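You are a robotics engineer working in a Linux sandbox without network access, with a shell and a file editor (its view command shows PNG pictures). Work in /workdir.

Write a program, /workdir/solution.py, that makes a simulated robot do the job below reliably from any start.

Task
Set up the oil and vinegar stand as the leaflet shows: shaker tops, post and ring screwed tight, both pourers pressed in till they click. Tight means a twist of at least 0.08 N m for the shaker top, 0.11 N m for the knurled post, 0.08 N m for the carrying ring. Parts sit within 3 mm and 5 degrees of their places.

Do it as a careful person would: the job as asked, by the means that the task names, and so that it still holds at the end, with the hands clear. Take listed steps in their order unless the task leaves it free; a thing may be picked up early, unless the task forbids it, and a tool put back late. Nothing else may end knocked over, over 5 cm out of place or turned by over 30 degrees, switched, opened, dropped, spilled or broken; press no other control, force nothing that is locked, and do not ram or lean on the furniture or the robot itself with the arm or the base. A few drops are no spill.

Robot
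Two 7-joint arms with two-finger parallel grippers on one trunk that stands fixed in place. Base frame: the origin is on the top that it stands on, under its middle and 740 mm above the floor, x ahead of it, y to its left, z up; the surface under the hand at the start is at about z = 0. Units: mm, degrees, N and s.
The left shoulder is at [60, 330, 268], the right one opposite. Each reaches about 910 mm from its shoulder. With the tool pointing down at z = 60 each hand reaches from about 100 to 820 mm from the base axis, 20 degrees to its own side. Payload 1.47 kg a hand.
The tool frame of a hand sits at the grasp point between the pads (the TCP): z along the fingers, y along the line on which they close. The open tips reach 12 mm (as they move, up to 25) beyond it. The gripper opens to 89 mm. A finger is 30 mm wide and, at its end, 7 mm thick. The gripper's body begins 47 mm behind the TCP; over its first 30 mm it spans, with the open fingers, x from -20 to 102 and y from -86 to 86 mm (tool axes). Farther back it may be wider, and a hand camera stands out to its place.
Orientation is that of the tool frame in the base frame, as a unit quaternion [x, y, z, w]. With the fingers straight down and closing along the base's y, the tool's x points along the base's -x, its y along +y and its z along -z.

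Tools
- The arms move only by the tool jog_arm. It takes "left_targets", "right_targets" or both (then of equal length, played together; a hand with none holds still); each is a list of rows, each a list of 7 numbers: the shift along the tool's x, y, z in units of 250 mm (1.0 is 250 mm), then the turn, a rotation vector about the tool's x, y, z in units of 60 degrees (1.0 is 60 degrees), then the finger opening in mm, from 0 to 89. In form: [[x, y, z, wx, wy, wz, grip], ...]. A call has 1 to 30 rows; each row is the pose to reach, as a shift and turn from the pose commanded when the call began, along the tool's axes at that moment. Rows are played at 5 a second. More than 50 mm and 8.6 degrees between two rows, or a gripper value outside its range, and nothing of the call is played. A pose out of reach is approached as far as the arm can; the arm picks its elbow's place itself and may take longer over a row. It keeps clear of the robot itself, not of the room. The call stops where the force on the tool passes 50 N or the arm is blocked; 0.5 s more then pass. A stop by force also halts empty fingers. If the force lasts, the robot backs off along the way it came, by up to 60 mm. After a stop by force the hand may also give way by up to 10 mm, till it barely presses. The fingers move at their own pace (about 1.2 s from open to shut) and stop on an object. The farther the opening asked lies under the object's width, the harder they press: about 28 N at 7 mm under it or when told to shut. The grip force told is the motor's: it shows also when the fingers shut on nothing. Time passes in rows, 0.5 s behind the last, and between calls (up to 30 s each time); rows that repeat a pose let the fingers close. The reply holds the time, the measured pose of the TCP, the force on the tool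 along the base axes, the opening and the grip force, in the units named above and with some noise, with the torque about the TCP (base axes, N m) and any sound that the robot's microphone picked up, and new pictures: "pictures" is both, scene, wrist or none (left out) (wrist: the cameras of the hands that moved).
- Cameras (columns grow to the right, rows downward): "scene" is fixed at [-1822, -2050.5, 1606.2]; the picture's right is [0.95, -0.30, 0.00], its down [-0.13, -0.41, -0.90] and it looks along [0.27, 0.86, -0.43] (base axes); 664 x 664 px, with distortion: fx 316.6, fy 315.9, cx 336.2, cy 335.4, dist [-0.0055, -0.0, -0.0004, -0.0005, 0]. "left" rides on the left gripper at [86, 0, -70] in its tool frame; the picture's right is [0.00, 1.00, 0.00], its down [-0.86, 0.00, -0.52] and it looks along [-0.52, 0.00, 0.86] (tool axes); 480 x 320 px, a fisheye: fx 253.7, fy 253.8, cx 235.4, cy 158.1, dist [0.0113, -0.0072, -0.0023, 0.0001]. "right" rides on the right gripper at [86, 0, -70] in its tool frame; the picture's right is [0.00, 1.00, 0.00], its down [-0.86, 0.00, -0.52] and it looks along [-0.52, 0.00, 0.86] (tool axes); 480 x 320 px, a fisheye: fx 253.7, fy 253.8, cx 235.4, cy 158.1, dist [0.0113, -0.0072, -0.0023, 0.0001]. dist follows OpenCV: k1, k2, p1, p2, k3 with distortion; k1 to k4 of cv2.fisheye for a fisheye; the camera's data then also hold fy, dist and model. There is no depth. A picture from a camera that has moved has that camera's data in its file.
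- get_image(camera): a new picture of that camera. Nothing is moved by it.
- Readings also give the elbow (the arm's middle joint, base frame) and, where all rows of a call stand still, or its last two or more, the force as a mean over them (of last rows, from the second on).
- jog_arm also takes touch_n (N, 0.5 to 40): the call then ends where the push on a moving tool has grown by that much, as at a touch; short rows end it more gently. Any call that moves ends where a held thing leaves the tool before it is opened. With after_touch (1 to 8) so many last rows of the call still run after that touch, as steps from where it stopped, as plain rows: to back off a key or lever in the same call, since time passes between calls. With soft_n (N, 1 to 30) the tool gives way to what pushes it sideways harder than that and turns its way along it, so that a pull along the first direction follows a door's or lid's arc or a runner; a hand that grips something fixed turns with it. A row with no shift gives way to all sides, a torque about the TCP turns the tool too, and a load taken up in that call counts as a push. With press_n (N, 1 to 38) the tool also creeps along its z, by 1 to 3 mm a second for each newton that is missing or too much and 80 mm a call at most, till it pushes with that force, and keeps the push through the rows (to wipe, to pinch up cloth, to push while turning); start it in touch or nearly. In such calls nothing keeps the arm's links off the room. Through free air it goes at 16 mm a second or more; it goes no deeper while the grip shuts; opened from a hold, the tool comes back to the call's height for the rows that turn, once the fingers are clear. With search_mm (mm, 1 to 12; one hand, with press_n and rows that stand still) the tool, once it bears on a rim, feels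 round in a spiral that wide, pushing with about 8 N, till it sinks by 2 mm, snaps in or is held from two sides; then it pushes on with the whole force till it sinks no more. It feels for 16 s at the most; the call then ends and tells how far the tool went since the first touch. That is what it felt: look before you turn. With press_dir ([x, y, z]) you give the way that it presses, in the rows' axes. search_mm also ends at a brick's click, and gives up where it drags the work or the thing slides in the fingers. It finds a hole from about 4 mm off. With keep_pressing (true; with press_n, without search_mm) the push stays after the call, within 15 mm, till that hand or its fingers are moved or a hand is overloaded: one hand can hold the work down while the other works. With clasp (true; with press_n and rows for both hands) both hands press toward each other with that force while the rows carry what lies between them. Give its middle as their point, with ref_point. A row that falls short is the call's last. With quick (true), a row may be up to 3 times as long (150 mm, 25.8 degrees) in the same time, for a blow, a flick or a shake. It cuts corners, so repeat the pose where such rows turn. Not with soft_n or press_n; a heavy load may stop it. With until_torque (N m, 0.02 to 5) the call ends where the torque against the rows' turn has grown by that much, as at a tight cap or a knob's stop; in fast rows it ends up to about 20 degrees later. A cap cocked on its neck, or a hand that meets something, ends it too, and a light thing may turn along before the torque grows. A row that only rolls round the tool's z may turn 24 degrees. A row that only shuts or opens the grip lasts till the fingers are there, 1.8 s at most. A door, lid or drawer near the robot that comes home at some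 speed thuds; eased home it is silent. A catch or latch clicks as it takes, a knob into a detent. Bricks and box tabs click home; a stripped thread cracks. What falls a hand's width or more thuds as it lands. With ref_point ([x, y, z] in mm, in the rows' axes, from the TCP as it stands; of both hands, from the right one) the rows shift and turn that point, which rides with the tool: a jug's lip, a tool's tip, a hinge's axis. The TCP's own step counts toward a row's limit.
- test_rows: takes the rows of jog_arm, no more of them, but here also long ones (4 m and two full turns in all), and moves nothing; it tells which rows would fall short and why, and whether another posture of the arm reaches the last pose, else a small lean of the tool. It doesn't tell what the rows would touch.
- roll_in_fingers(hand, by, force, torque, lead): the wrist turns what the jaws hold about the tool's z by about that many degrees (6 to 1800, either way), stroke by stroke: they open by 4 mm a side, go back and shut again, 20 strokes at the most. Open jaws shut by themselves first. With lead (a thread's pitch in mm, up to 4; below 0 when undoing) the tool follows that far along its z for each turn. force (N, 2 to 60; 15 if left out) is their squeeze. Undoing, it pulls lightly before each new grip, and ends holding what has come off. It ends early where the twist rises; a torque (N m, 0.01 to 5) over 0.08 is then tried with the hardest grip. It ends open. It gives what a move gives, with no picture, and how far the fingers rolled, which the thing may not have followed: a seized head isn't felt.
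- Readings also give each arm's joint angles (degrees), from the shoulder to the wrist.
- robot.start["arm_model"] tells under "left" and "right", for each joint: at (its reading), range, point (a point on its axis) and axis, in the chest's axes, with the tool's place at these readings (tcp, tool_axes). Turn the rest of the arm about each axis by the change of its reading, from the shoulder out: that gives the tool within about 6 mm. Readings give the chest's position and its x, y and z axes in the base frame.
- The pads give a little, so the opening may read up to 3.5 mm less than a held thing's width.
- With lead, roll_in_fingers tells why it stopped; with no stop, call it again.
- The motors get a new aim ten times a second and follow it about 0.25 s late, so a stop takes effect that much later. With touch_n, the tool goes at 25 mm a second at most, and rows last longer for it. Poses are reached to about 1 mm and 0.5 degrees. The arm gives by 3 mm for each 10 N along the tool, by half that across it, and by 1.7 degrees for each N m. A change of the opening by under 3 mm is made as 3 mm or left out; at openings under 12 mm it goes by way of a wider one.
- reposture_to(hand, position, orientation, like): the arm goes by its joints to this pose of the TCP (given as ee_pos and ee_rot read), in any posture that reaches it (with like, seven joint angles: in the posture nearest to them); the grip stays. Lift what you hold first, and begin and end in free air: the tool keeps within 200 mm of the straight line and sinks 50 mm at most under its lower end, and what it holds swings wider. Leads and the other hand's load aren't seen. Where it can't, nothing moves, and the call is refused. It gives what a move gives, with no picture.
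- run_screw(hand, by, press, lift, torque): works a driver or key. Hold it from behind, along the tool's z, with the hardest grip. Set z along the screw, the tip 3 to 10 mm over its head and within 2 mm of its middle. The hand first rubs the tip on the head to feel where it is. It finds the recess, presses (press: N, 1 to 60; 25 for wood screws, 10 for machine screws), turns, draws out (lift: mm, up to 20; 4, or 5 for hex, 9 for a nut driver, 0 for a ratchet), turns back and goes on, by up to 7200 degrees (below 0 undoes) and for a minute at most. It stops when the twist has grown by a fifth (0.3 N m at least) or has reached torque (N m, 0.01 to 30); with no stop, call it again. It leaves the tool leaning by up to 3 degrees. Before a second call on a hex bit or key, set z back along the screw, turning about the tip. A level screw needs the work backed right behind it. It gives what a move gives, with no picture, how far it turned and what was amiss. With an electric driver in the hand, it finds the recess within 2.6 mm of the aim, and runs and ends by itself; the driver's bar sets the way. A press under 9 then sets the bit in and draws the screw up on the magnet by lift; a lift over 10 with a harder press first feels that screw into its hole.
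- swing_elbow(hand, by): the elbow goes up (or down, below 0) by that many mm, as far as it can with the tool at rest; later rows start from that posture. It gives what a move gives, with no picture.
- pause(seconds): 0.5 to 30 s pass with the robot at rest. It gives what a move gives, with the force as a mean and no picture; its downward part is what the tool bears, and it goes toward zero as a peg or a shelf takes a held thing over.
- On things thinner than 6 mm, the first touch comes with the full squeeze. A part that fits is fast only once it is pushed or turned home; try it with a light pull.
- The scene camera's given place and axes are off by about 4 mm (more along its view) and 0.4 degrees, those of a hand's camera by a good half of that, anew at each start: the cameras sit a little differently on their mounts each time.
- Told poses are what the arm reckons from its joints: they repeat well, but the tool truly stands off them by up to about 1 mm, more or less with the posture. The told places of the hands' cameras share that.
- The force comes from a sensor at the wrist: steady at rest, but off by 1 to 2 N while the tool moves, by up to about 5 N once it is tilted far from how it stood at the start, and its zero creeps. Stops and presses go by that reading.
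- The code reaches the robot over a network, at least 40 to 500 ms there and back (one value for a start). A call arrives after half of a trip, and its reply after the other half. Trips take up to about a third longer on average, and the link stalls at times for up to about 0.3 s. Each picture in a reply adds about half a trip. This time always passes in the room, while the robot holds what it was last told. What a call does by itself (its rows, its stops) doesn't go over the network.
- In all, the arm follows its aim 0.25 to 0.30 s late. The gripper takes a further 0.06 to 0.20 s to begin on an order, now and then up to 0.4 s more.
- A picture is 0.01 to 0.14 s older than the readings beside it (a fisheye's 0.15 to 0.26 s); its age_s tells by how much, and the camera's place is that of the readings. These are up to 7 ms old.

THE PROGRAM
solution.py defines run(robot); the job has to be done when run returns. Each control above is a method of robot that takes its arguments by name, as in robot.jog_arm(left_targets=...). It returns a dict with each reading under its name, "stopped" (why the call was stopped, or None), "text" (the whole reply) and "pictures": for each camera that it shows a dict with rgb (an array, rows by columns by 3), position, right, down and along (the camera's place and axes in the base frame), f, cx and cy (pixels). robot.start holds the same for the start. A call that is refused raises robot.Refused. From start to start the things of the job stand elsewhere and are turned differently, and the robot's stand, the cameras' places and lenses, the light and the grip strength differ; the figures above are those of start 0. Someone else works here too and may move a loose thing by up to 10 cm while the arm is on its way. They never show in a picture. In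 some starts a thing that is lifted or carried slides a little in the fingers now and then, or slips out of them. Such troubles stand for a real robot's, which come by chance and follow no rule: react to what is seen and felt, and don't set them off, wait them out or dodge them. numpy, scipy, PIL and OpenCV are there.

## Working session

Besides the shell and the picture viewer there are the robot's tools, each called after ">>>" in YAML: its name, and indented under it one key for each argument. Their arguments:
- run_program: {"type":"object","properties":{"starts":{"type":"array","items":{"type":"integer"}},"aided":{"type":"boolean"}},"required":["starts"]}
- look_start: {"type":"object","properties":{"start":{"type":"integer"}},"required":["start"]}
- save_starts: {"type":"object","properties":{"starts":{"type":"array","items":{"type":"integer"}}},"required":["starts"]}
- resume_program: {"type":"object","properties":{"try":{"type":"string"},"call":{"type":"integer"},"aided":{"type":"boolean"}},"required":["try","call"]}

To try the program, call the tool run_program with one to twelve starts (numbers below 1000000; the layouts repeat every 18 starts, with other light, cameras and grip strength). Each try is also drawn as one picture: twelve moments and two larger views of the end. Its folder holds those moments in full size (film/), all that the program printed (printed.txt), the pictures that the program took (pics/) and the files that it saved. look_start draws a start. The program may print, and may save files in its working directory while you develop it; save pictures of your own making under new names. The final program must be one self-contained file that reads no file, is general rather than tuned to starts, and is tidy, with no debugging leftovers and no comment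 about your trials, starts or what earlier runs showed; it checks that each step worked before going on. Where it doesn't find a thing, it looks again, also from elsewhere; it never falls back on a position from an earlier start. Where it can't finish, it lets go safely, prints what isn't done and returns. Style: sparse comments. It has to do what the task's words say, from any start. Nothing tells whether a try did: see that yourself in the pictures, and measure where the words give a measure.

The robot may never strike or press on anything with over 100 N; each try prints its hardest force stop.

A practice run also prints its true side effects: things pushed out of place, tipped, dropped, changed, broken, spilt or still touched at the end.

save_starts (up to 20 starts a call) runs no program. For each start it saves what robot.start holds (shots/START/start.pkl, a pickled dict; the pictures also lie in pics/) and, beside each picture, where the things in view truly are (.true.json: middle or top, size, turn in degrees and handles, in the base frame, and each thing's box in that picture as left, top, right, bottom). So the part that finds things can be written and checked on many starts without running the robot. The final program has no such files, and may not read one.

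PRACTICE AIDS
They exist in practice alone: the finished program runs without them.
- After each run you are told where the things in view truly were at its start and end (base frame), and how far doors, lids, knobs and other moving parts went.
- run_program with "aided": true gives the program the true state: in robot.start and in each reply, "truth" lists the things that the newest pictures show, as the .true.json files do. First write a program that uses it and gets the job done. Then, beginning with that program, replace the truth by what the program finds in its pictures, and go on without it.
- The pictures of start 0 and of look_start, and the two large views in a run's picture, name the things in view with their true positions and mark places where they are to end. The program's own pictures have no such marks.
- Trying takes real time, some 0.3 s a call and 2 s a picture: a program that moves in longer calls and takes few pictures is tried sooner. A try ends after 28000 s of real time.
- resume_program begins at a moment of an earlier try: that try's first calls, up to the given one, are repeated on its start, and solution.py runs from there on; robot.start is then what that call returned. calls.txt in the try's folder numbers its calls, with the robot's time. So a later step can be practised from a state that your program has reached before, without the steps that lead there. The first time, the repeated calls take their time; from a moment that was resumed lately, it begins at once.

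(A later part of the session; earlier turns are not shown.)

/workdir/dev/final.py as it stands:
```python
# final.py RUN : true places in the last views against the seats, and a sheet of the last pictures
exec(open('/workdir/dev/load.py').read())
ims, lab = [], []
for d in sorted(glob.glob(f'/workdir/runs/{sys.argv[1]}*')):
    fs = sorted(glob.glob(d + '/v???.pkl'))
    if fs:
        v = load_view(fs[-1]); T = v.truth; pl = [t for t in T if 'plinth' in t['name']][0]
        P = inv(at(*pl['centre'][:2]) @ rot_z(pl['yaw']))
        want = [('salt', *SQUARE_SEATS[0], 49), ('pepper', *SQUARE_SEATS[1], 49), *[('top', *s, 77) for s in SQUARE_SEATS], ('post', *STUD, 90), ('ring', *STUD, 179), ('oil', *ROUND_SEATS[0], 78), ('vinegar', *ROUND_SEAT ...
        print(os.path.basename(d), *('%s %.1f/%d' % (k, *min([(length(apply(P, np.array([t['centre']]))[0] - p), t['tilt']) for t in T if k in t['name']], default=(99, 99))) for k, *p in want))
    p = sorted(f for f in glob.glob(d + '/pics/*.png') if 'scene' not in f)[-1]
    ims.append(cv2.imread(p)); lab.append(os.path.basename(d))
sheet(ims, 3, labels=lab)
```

View /tmp/m.png

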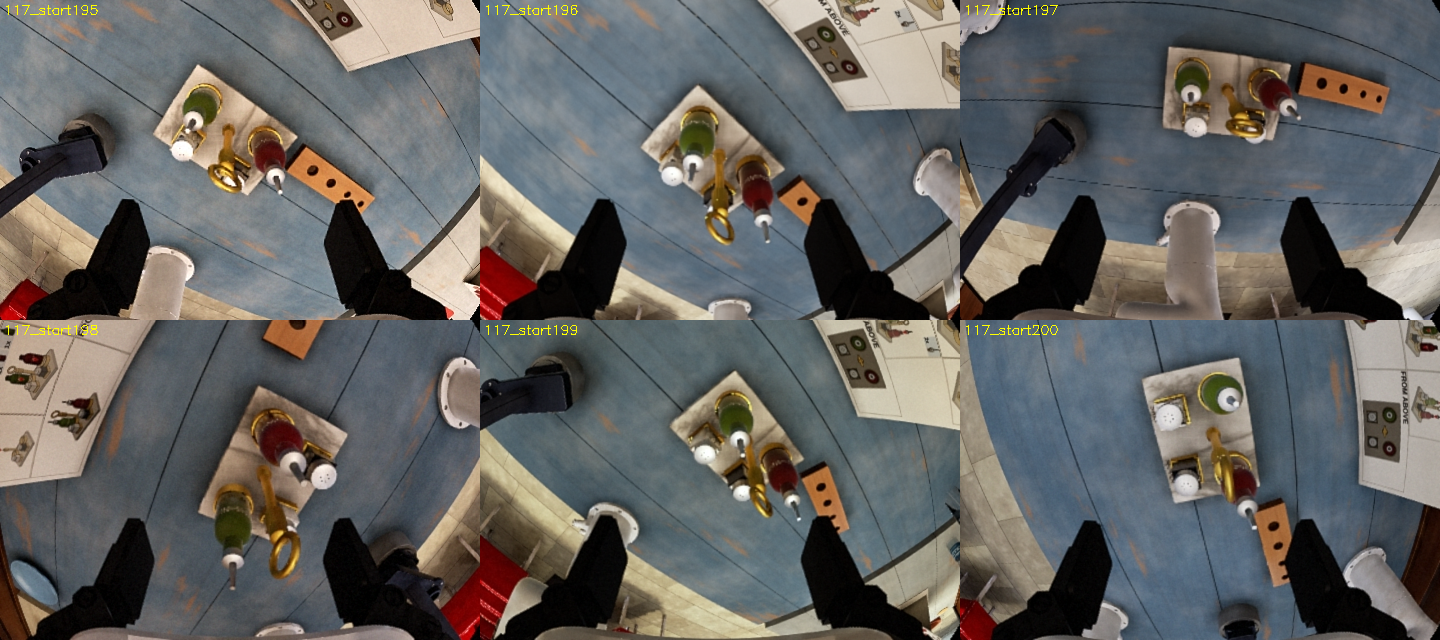

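>>> run_program:
  starts: [201,202,203,204,205,206]

```text
start 201: the program ran to its end; ended at 617 s after 387 calls; force stops 0; side effects: none; picture: runs/118_start201/film.png
truly, at the start (base frame, mm): salt shaker middle [440.0, -34.0, 29.0], turned 135.0 degrees; pepper shaker middle [413.0, 78.0, 29.0], turned 157.0 degrees; oil bottle middle [339.0, 270.0, 58.0], turned 158.0 degrees; vinegar bottle middle [395.0, 381.0, 58.0], turned -55.0 degrees; shaker top middle [126.0, -165.0, 9.0], turned -25.0 degrees; shaker top middle [212.0, -271.0, 9.0], turned -120.0 degrees; knurled post middle [358.0, -142.0, 75.0], turned -94.0 degrees; carrying ring middle [172.0, -12.0, 7.0], turned 73.0 degrees; pourer middle [542.0, -191.0, 11.0], turned -102.0 degrees; pourer middle [210.0, -130.0, 11.0], turned 128.0 degrees; fittings block middle [353.0, -202.0, 10.0], turned -94.0 degrees; marble plinth middle [305.0, 50.0, 20.0], turned -90.0 degrees; leaflet middle [636.0, 133.0, 133.0], turned -92.0 degrees
truly, at the end (base frame, mm): salt shaker middle [269.0, 95.0, 49.0], turned -179.0 degrees; pepper shaker middle [269.0, 5.0, 49.0], turned -178.0 degrees; oil bottle middle [335.0, 108.0, 78.0], turned -119.0 degrees; vinegar bottle middle [335.0, -8.0, 78.0], turned -145.0 degrees; shaker top middle [269.0, 5.0, 77.0], turned 158.0 degrees; shaker top middle [269.0, 95.0, 77.0], turned 35.0 degrees; knurled post middle [317.0, 50.0, 90.0], turned -73.0 degrees; carrying ring middle [317.0, 50.0, 179.0], turned 92.0 degrees; pourer middle [335.0, -8.0, 151.0], turned -24.0 degrees; pourer middle [335.0, 108.0, 151.0], turned 62.0 degrees
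The stand is set up.

start 202: the program ran to its end; ended at 668 s after 372 calls; force stops 0; side effects: none; picture: runs/118_start202/film.png
truly, at the start (base frame, mm): salt shaker middle [126.0, -180.0, 29.0], turned -56.0 degrees; pepper shaker middle [248.0, 88.0, 29.0], turned 19.0 degrees; oil bottle middle [264.0, 231.0, 58.0], turned -8.0 degrees; vinegar bottle middle [118.0, 135.0, 58.0], turned -6.0 degrees; shaker top middle [123.0, 3.0, 9.0], turned 1.0 degrees; shaker top middle [512.0, -113.0, 9.0], turned 52.0 degrees; knurled post middle [403.0, -184.0, 75.0], turned -45.0 degrees; carrying ring middle [378.0, -11.0, 7.0], turned 94.0 degrees; pourer middle [368.0, -299.0, 11.0], turned -77.0 degrees; pourer middle [624.0, -311.0, 11.0], turned -46.0 degrees; leaflet middle [550.0, 81.0, 133.0], turned -50.0 degrees; fittings block middle [446.0, -226.0, 10.0], turned -45.0 degrees; marble plinth middle [251.0, -102.0, 20.0], turned -45.0 degrees
truly, at the end (base frame, mm): salt shaker middle [194.0, -96.0, 49.0], turned -47.0 degrees; pepper shaker middle [257.0, -160.0, 49.0], turned 46.0 degrees; oil bottle middle [231.0, -40.0, 78.0], turned -70.0 degrees; vinegar bottle middle [314.0, -122.0, 78.0], turned -3.0 degrees; shaker top middle [194.0, -96.0, 77.0], turned 179.0 degrees; shaker top middle [257.0, -160.0, 77.0], turned -167.0 degrees; knurled post middle [260.0, -94.0, 90.0], turned -79.0 degrees; carrying ring middle [260.0, -94.0, 179.0], turned -48.0 degrees; pourer middle [231.0, -40.0, 151.0], turned 16.0 degrees; pourer middle [314.0, -122.0, 151.0], turned -42.0 degrees; leaflet middle [550.0, 81.0, 133.0], turned -50.0 degrees
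The stand is set up.

start 203: the program ran to its end; ended at 674 s after 403 calls; force stops 0; side effects: none; picture: runs/118_start203/film.png
truly, at the start (base frame, mm): salt shaker middle [232.0, -69.0, 29.0], turned 56.0 degrees; pepper shaker middle [184.0, 147.0, 29.0], turned -42.0 degrees; oil bottle middle [300.0, 33.0, 58.0], turned 63.0 degrees; vinegar bottle middle [164.0, -44.0, 58.0], turned 142.0 degrees; shaker top middle [504.0, -87.0, 9.0], turned 79.0 degrees; shaker top middle [315.0, -281.0, 9.0], turned -86.0 degrees; knurled post middle [546.0, -206.0, 75.0], turned -29.0 degrees; carrying ring middle [537.0, -409.0, 7.0], turned -136.0 degrees; pourer middle [449.0, -266.0, 11.0], turned -35.0 degrees; pourer middle [683.0, -408.0, 11.0], turned 81.0 degrees; leaflet middle [626.0, 13.0, 133.0], turned -44.0 degrees; marble plinth middle [357.0, -138.0, 20.0], turned -45.0 degrees; fittings block middle [599.0, -235.0, 10.0], turned -29.0 degrees
truly, at the end (base frame, mm): salt shaker middle [300.0, -131.0, 49.0], turned 44.0 degrees; pepper shaker middle [363.0, -195.0, 49.0], turned -46.0 degrees; oil bottle middle [337.0, -76.0, 78.0], turned 30.0 degrees; vinegar bottle middle [420.0, -157.0, 78.0], turned -149.0 degrees; shaker top middle [363.0, -195.0, 77.0], turned -119.0 degrees; shaker top middle [300.0, -131.0, 77.0], turned 94.0 degrees; knurled post middle [366.0, -129.0, 90.0], turned -29.0 degrees; carrying ring middle [366.0, -129.0, 179.0], turned 134.0 degrees; pourer middle [420.0, -157.0, 151.0], turned -42.0 degrees
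The stand is set up.

start 204: the program ran to its end; ended at 705 s after 406 calls; force stops 0; side effects: none; picture: runs/118_start204/film.png
truly, at the start (base frame, mm): salt shaker middle [97.0, -135.0, 29.0], turned -69.0 degrees; pepper shaker middle [227.0, 134.0, 29.0], turned 38.0 degrees; oil bottle middle [145.0, 26.0, 58.0], turned 18.0 degrees; vinegar bottle middle [372.0, 33.0, 58.0], turned -17.0 degrees; shaker top middle [200.0, -208.0, 9.0], turned -53.0 degrees; shaker top middle [525.0, -121.0, 9.0], turned -27.0 degrees; knurled post middle [427.0, -236.0, 75.0], turned -44.0 degrees; carrying ring middle [371.0, -319.0, 7.0], turned 155.0 degrees; pourer middle [605.0, -236.0, 11.0], turned 30.0 degrees; pourer middle [670.0, -324.0, 11.0], turned 146.0 degrees; marble plinth middle [322.0, -102.0, 20.0], turned -45.0 degrees; leaflet middle [497.0, 158.0, 133.0], turned -48.0 degrees; fittings block middle [470.0, -278.0, 10.0], turned -44.0 degrees
truly, at the end (base frame, mm): salt shaker middle [264.0, -96.0, 49.0], turned -45.0 degrees; pepper shaker middle [328.0, -159.0, 49.0], turned -45.0 degrees; oil bottle middle [302.0, -40.0, 78.0], turned 64.0 degrees; vinegar bottle middle [385.0, -122.0, 78.0], turned -23.0 degrees; shaker top middle [328.0, -159.0, 77.0], turned 170.0 degrees; shaker top middle [264.0, -96.0, 77.0], turned 132.0 degrees; knurled post middle [330.0, -94.0, 90.0], turned -55.0 degrees; carrying ring middle [330.0, -94.0, 179.0], turned -42.0 degrees; pourer middle [385.0, -122.0, 151.0], turned -26.0 degrees; leaflet middle [497.0, 158.0, 133.0], turned -48.0 degrees
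The stand is set up.

start 205: the program ran to its end; ended at 616 s after 404 calls; force stops 0; side effects: none; picture: runs/118_start205/film.png
truly, at the start (base frame, mm): salt shaker middle [92.0, -86.0, 29.0], turned 29.0 degrees; pepper shaker middle [277.0, 121.0, 29.0], turned 132.0 degrees; oil bottle middle [386.0, 30.0, 58.0], turned -44.0 degrees; vinegar bottle middle [52.0, 106.0, 58.0], turned 43.0 degrees; shaker top middle [139.0, -131.0, 9.0], turned 121.0 degrees; shaker top middle [184.0, -194.0, 9.0], turned 24.0 degrees; knurled post middle [394.0, -156.0, 75.0], turned -54.0 degrees; carrying ring middle [527.0, -49.0, 7.0], turned -97.0 degrees; pourer middle [268.0, -263.0, 11.0], turned -170.0 degrees; pourer middle [442.0, -14.0, 11.0], turned -48.0 degrees; fittings block middle [430.0, -204.0, 10.0], turned -54.0 degrees; marble plinth middle [251.0, -32.0, 20.0], turned -45.0 degrees; water glass middle [894.0, -124.0, 45.0], turned -20.0 degrees; leaflet middle [383.0, 239.0, 133.0], turned -42.0 degrees
truly, at the end (base frame, mm): salt shaker middle [194.0, -25.0, 49.0], turned 46.0 degrees; pepper shaker middle [258.0, -89.0, 49.0], turned 136.0 degrees; oil bottle middle [231.0, 30.0, 78.0], turned 105.0 degrees; vinegar bottle middle [314.0, -51.0, 78.0], turned 103.0 degrees; shaker top middle [258.0, -89.0, 77.0], turned -41.0 degrees; shaker top middle [194.0, -25.0, 77.0], turned -178.0 degrees; knurled post middle [260.0, -23.0, 90.0], turned -84.0 degrees; carrying ring middle [260.0, -23.0, 179.0], turned -47.0 degrees; pourer middle [231.0, 30.0, 151.0], turned 167.0 degrees; pourer middle [314.0, -51.0, 151.0], turned -24.0 degrees; leaflet middle [383.0, 239.0, 133.0], turned -42.0 degrees
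The stand is set up.

start 206: the program ran to its end; ended at 642 s after 397 calls; force stops 0; side effects: none; picture: runs/118_start206/film.png
truly, at the start (base frame, mm): salt shaker middle [199.0, 226.0, 29.0], turned 98.0 degrees; pepper shaker middle [171.0, -161.0, 29.0], turned 32.0 degrees; oil bottle middle [77.0, -105.0, 58.0], turned -68.0 degrees; vinegar bottle middle [101.0, 138.0, 58.0], turned 40.0 degrees; shaker top middle [394.0, 13.0, 9.0], turned -156.0 degrees; shaker top middle [544.0, -281.0, 9.0], turned -104.0 degrees; knurled post middle [415.0, -117.0, 75.0], turned -45.0 degrees; carrying ring middle [333.0, -223.0, 7.0], turned -67.0 degrees; pourer middle [485.0, -94.0, 11.0], turned -42.0 degrees; pourer middle [416.0, -201.0, 11.0], turned -37.0 degrees; leaflet middle [545.0, 125.0, 133.0], turned -58.0 degrees; fittings block middle [457.0, -159.0, 10.0], turned -45.0 degrees; marble plinth middle [251.0, -32.0, 20.0], turned -45.0 degrees
truly, at the end (base frame, mm): salt shaker middle [194.0, -25.0, 49.0], turned 133.0 degrees; pepper shaker middle [257.0, -89.0, 49.0], turned 45.0 degrees; oil bottle middle [231.0, 31.0, 78.0], turned 47.0 degrees; vinegar bottle middle [314.0, -51.0, 78.0], turned 99.0 degrees; shaker top middle [257.0, -89.0, 77.0], turned 0.0 degrees; shaker top middle [194.0, -25.0, 77.0], turned 84.0 degrees; knurled post middle [260.0, -23.0, 90.0], turned 7.0 degrees; carrying ring middle [260.0, -23.0, 179.0], turned -43.0 degrees; pourer middle [314.0, -51.0, 151.0], turned -27.0 degrees; pourer middle [231.0, 31.0, 151.0], turned 93.0 degrees; leaflet middle [545.0, 125.0, 133.0], turned -58.0 degrees
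The stand is set up.
```

```bash
cd /workdir && python dev/final.py 118 && cmp solution.py dev/solution_v22.py && cmp solution.py runs/118_start206/solution.py && echo same && head -20 solution.py && grep -n "print(" solution.py
```

```text
same
"""Sets up the oil and vinegar stand: finds the parts with the hand cameras, then fits them in the leaflet's order."""
from collections import Counter, namedtuple
from copy import copy
from functools import cached_property

import cv2
import numpy as np
from scipy.ndimage import gaussian_filter
from scipy.sparse.csgraph import dijkstra
from scipy.spatial.distance import cdist
from scipy.spatial.transform import Rotation

HANDS = ('left', 'right')
OPEN = 89.0
FRONT, WALL = -390, 490  # the table's edges, from the middle of the stand
UP = np.array([0, 0, 1.])
RNG = np.random.default_rng(0)


class Trouble(Exception):
1907:            print(trouble)
1929:        print('Not done: ' + ', '.join(undone) if undone else 'The stand is set up.')
```

View /tmp/m.png

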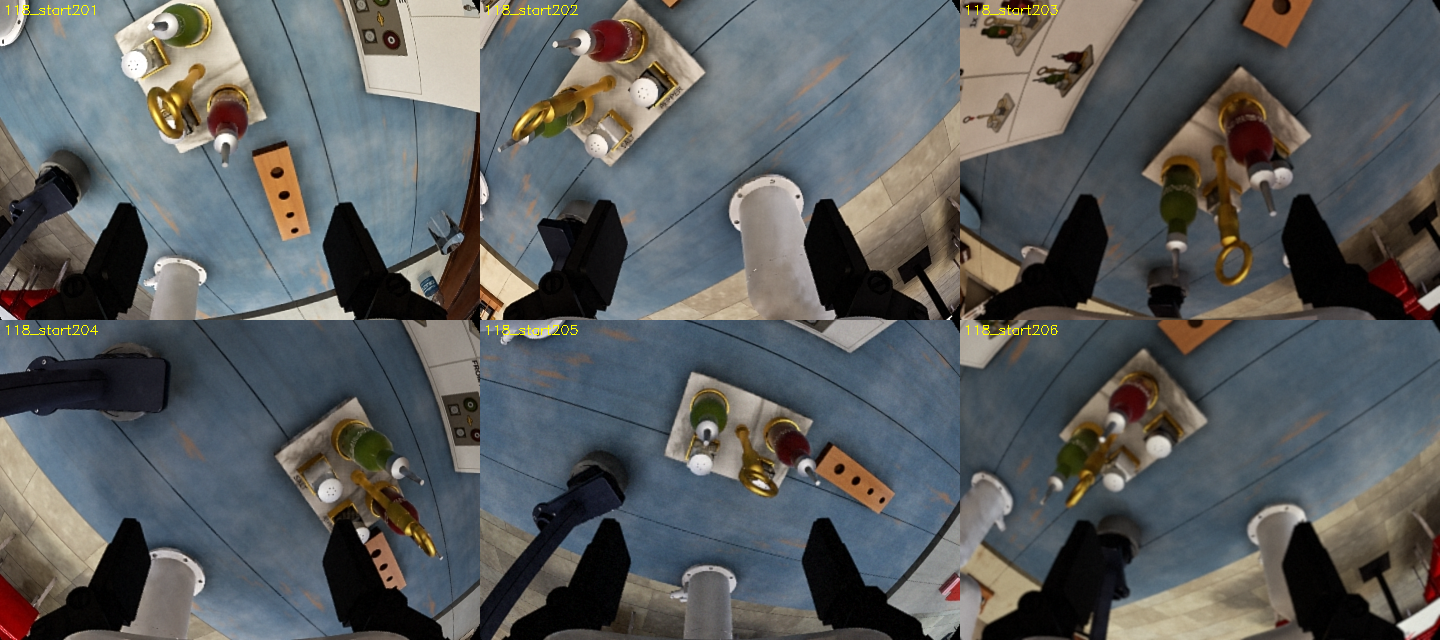

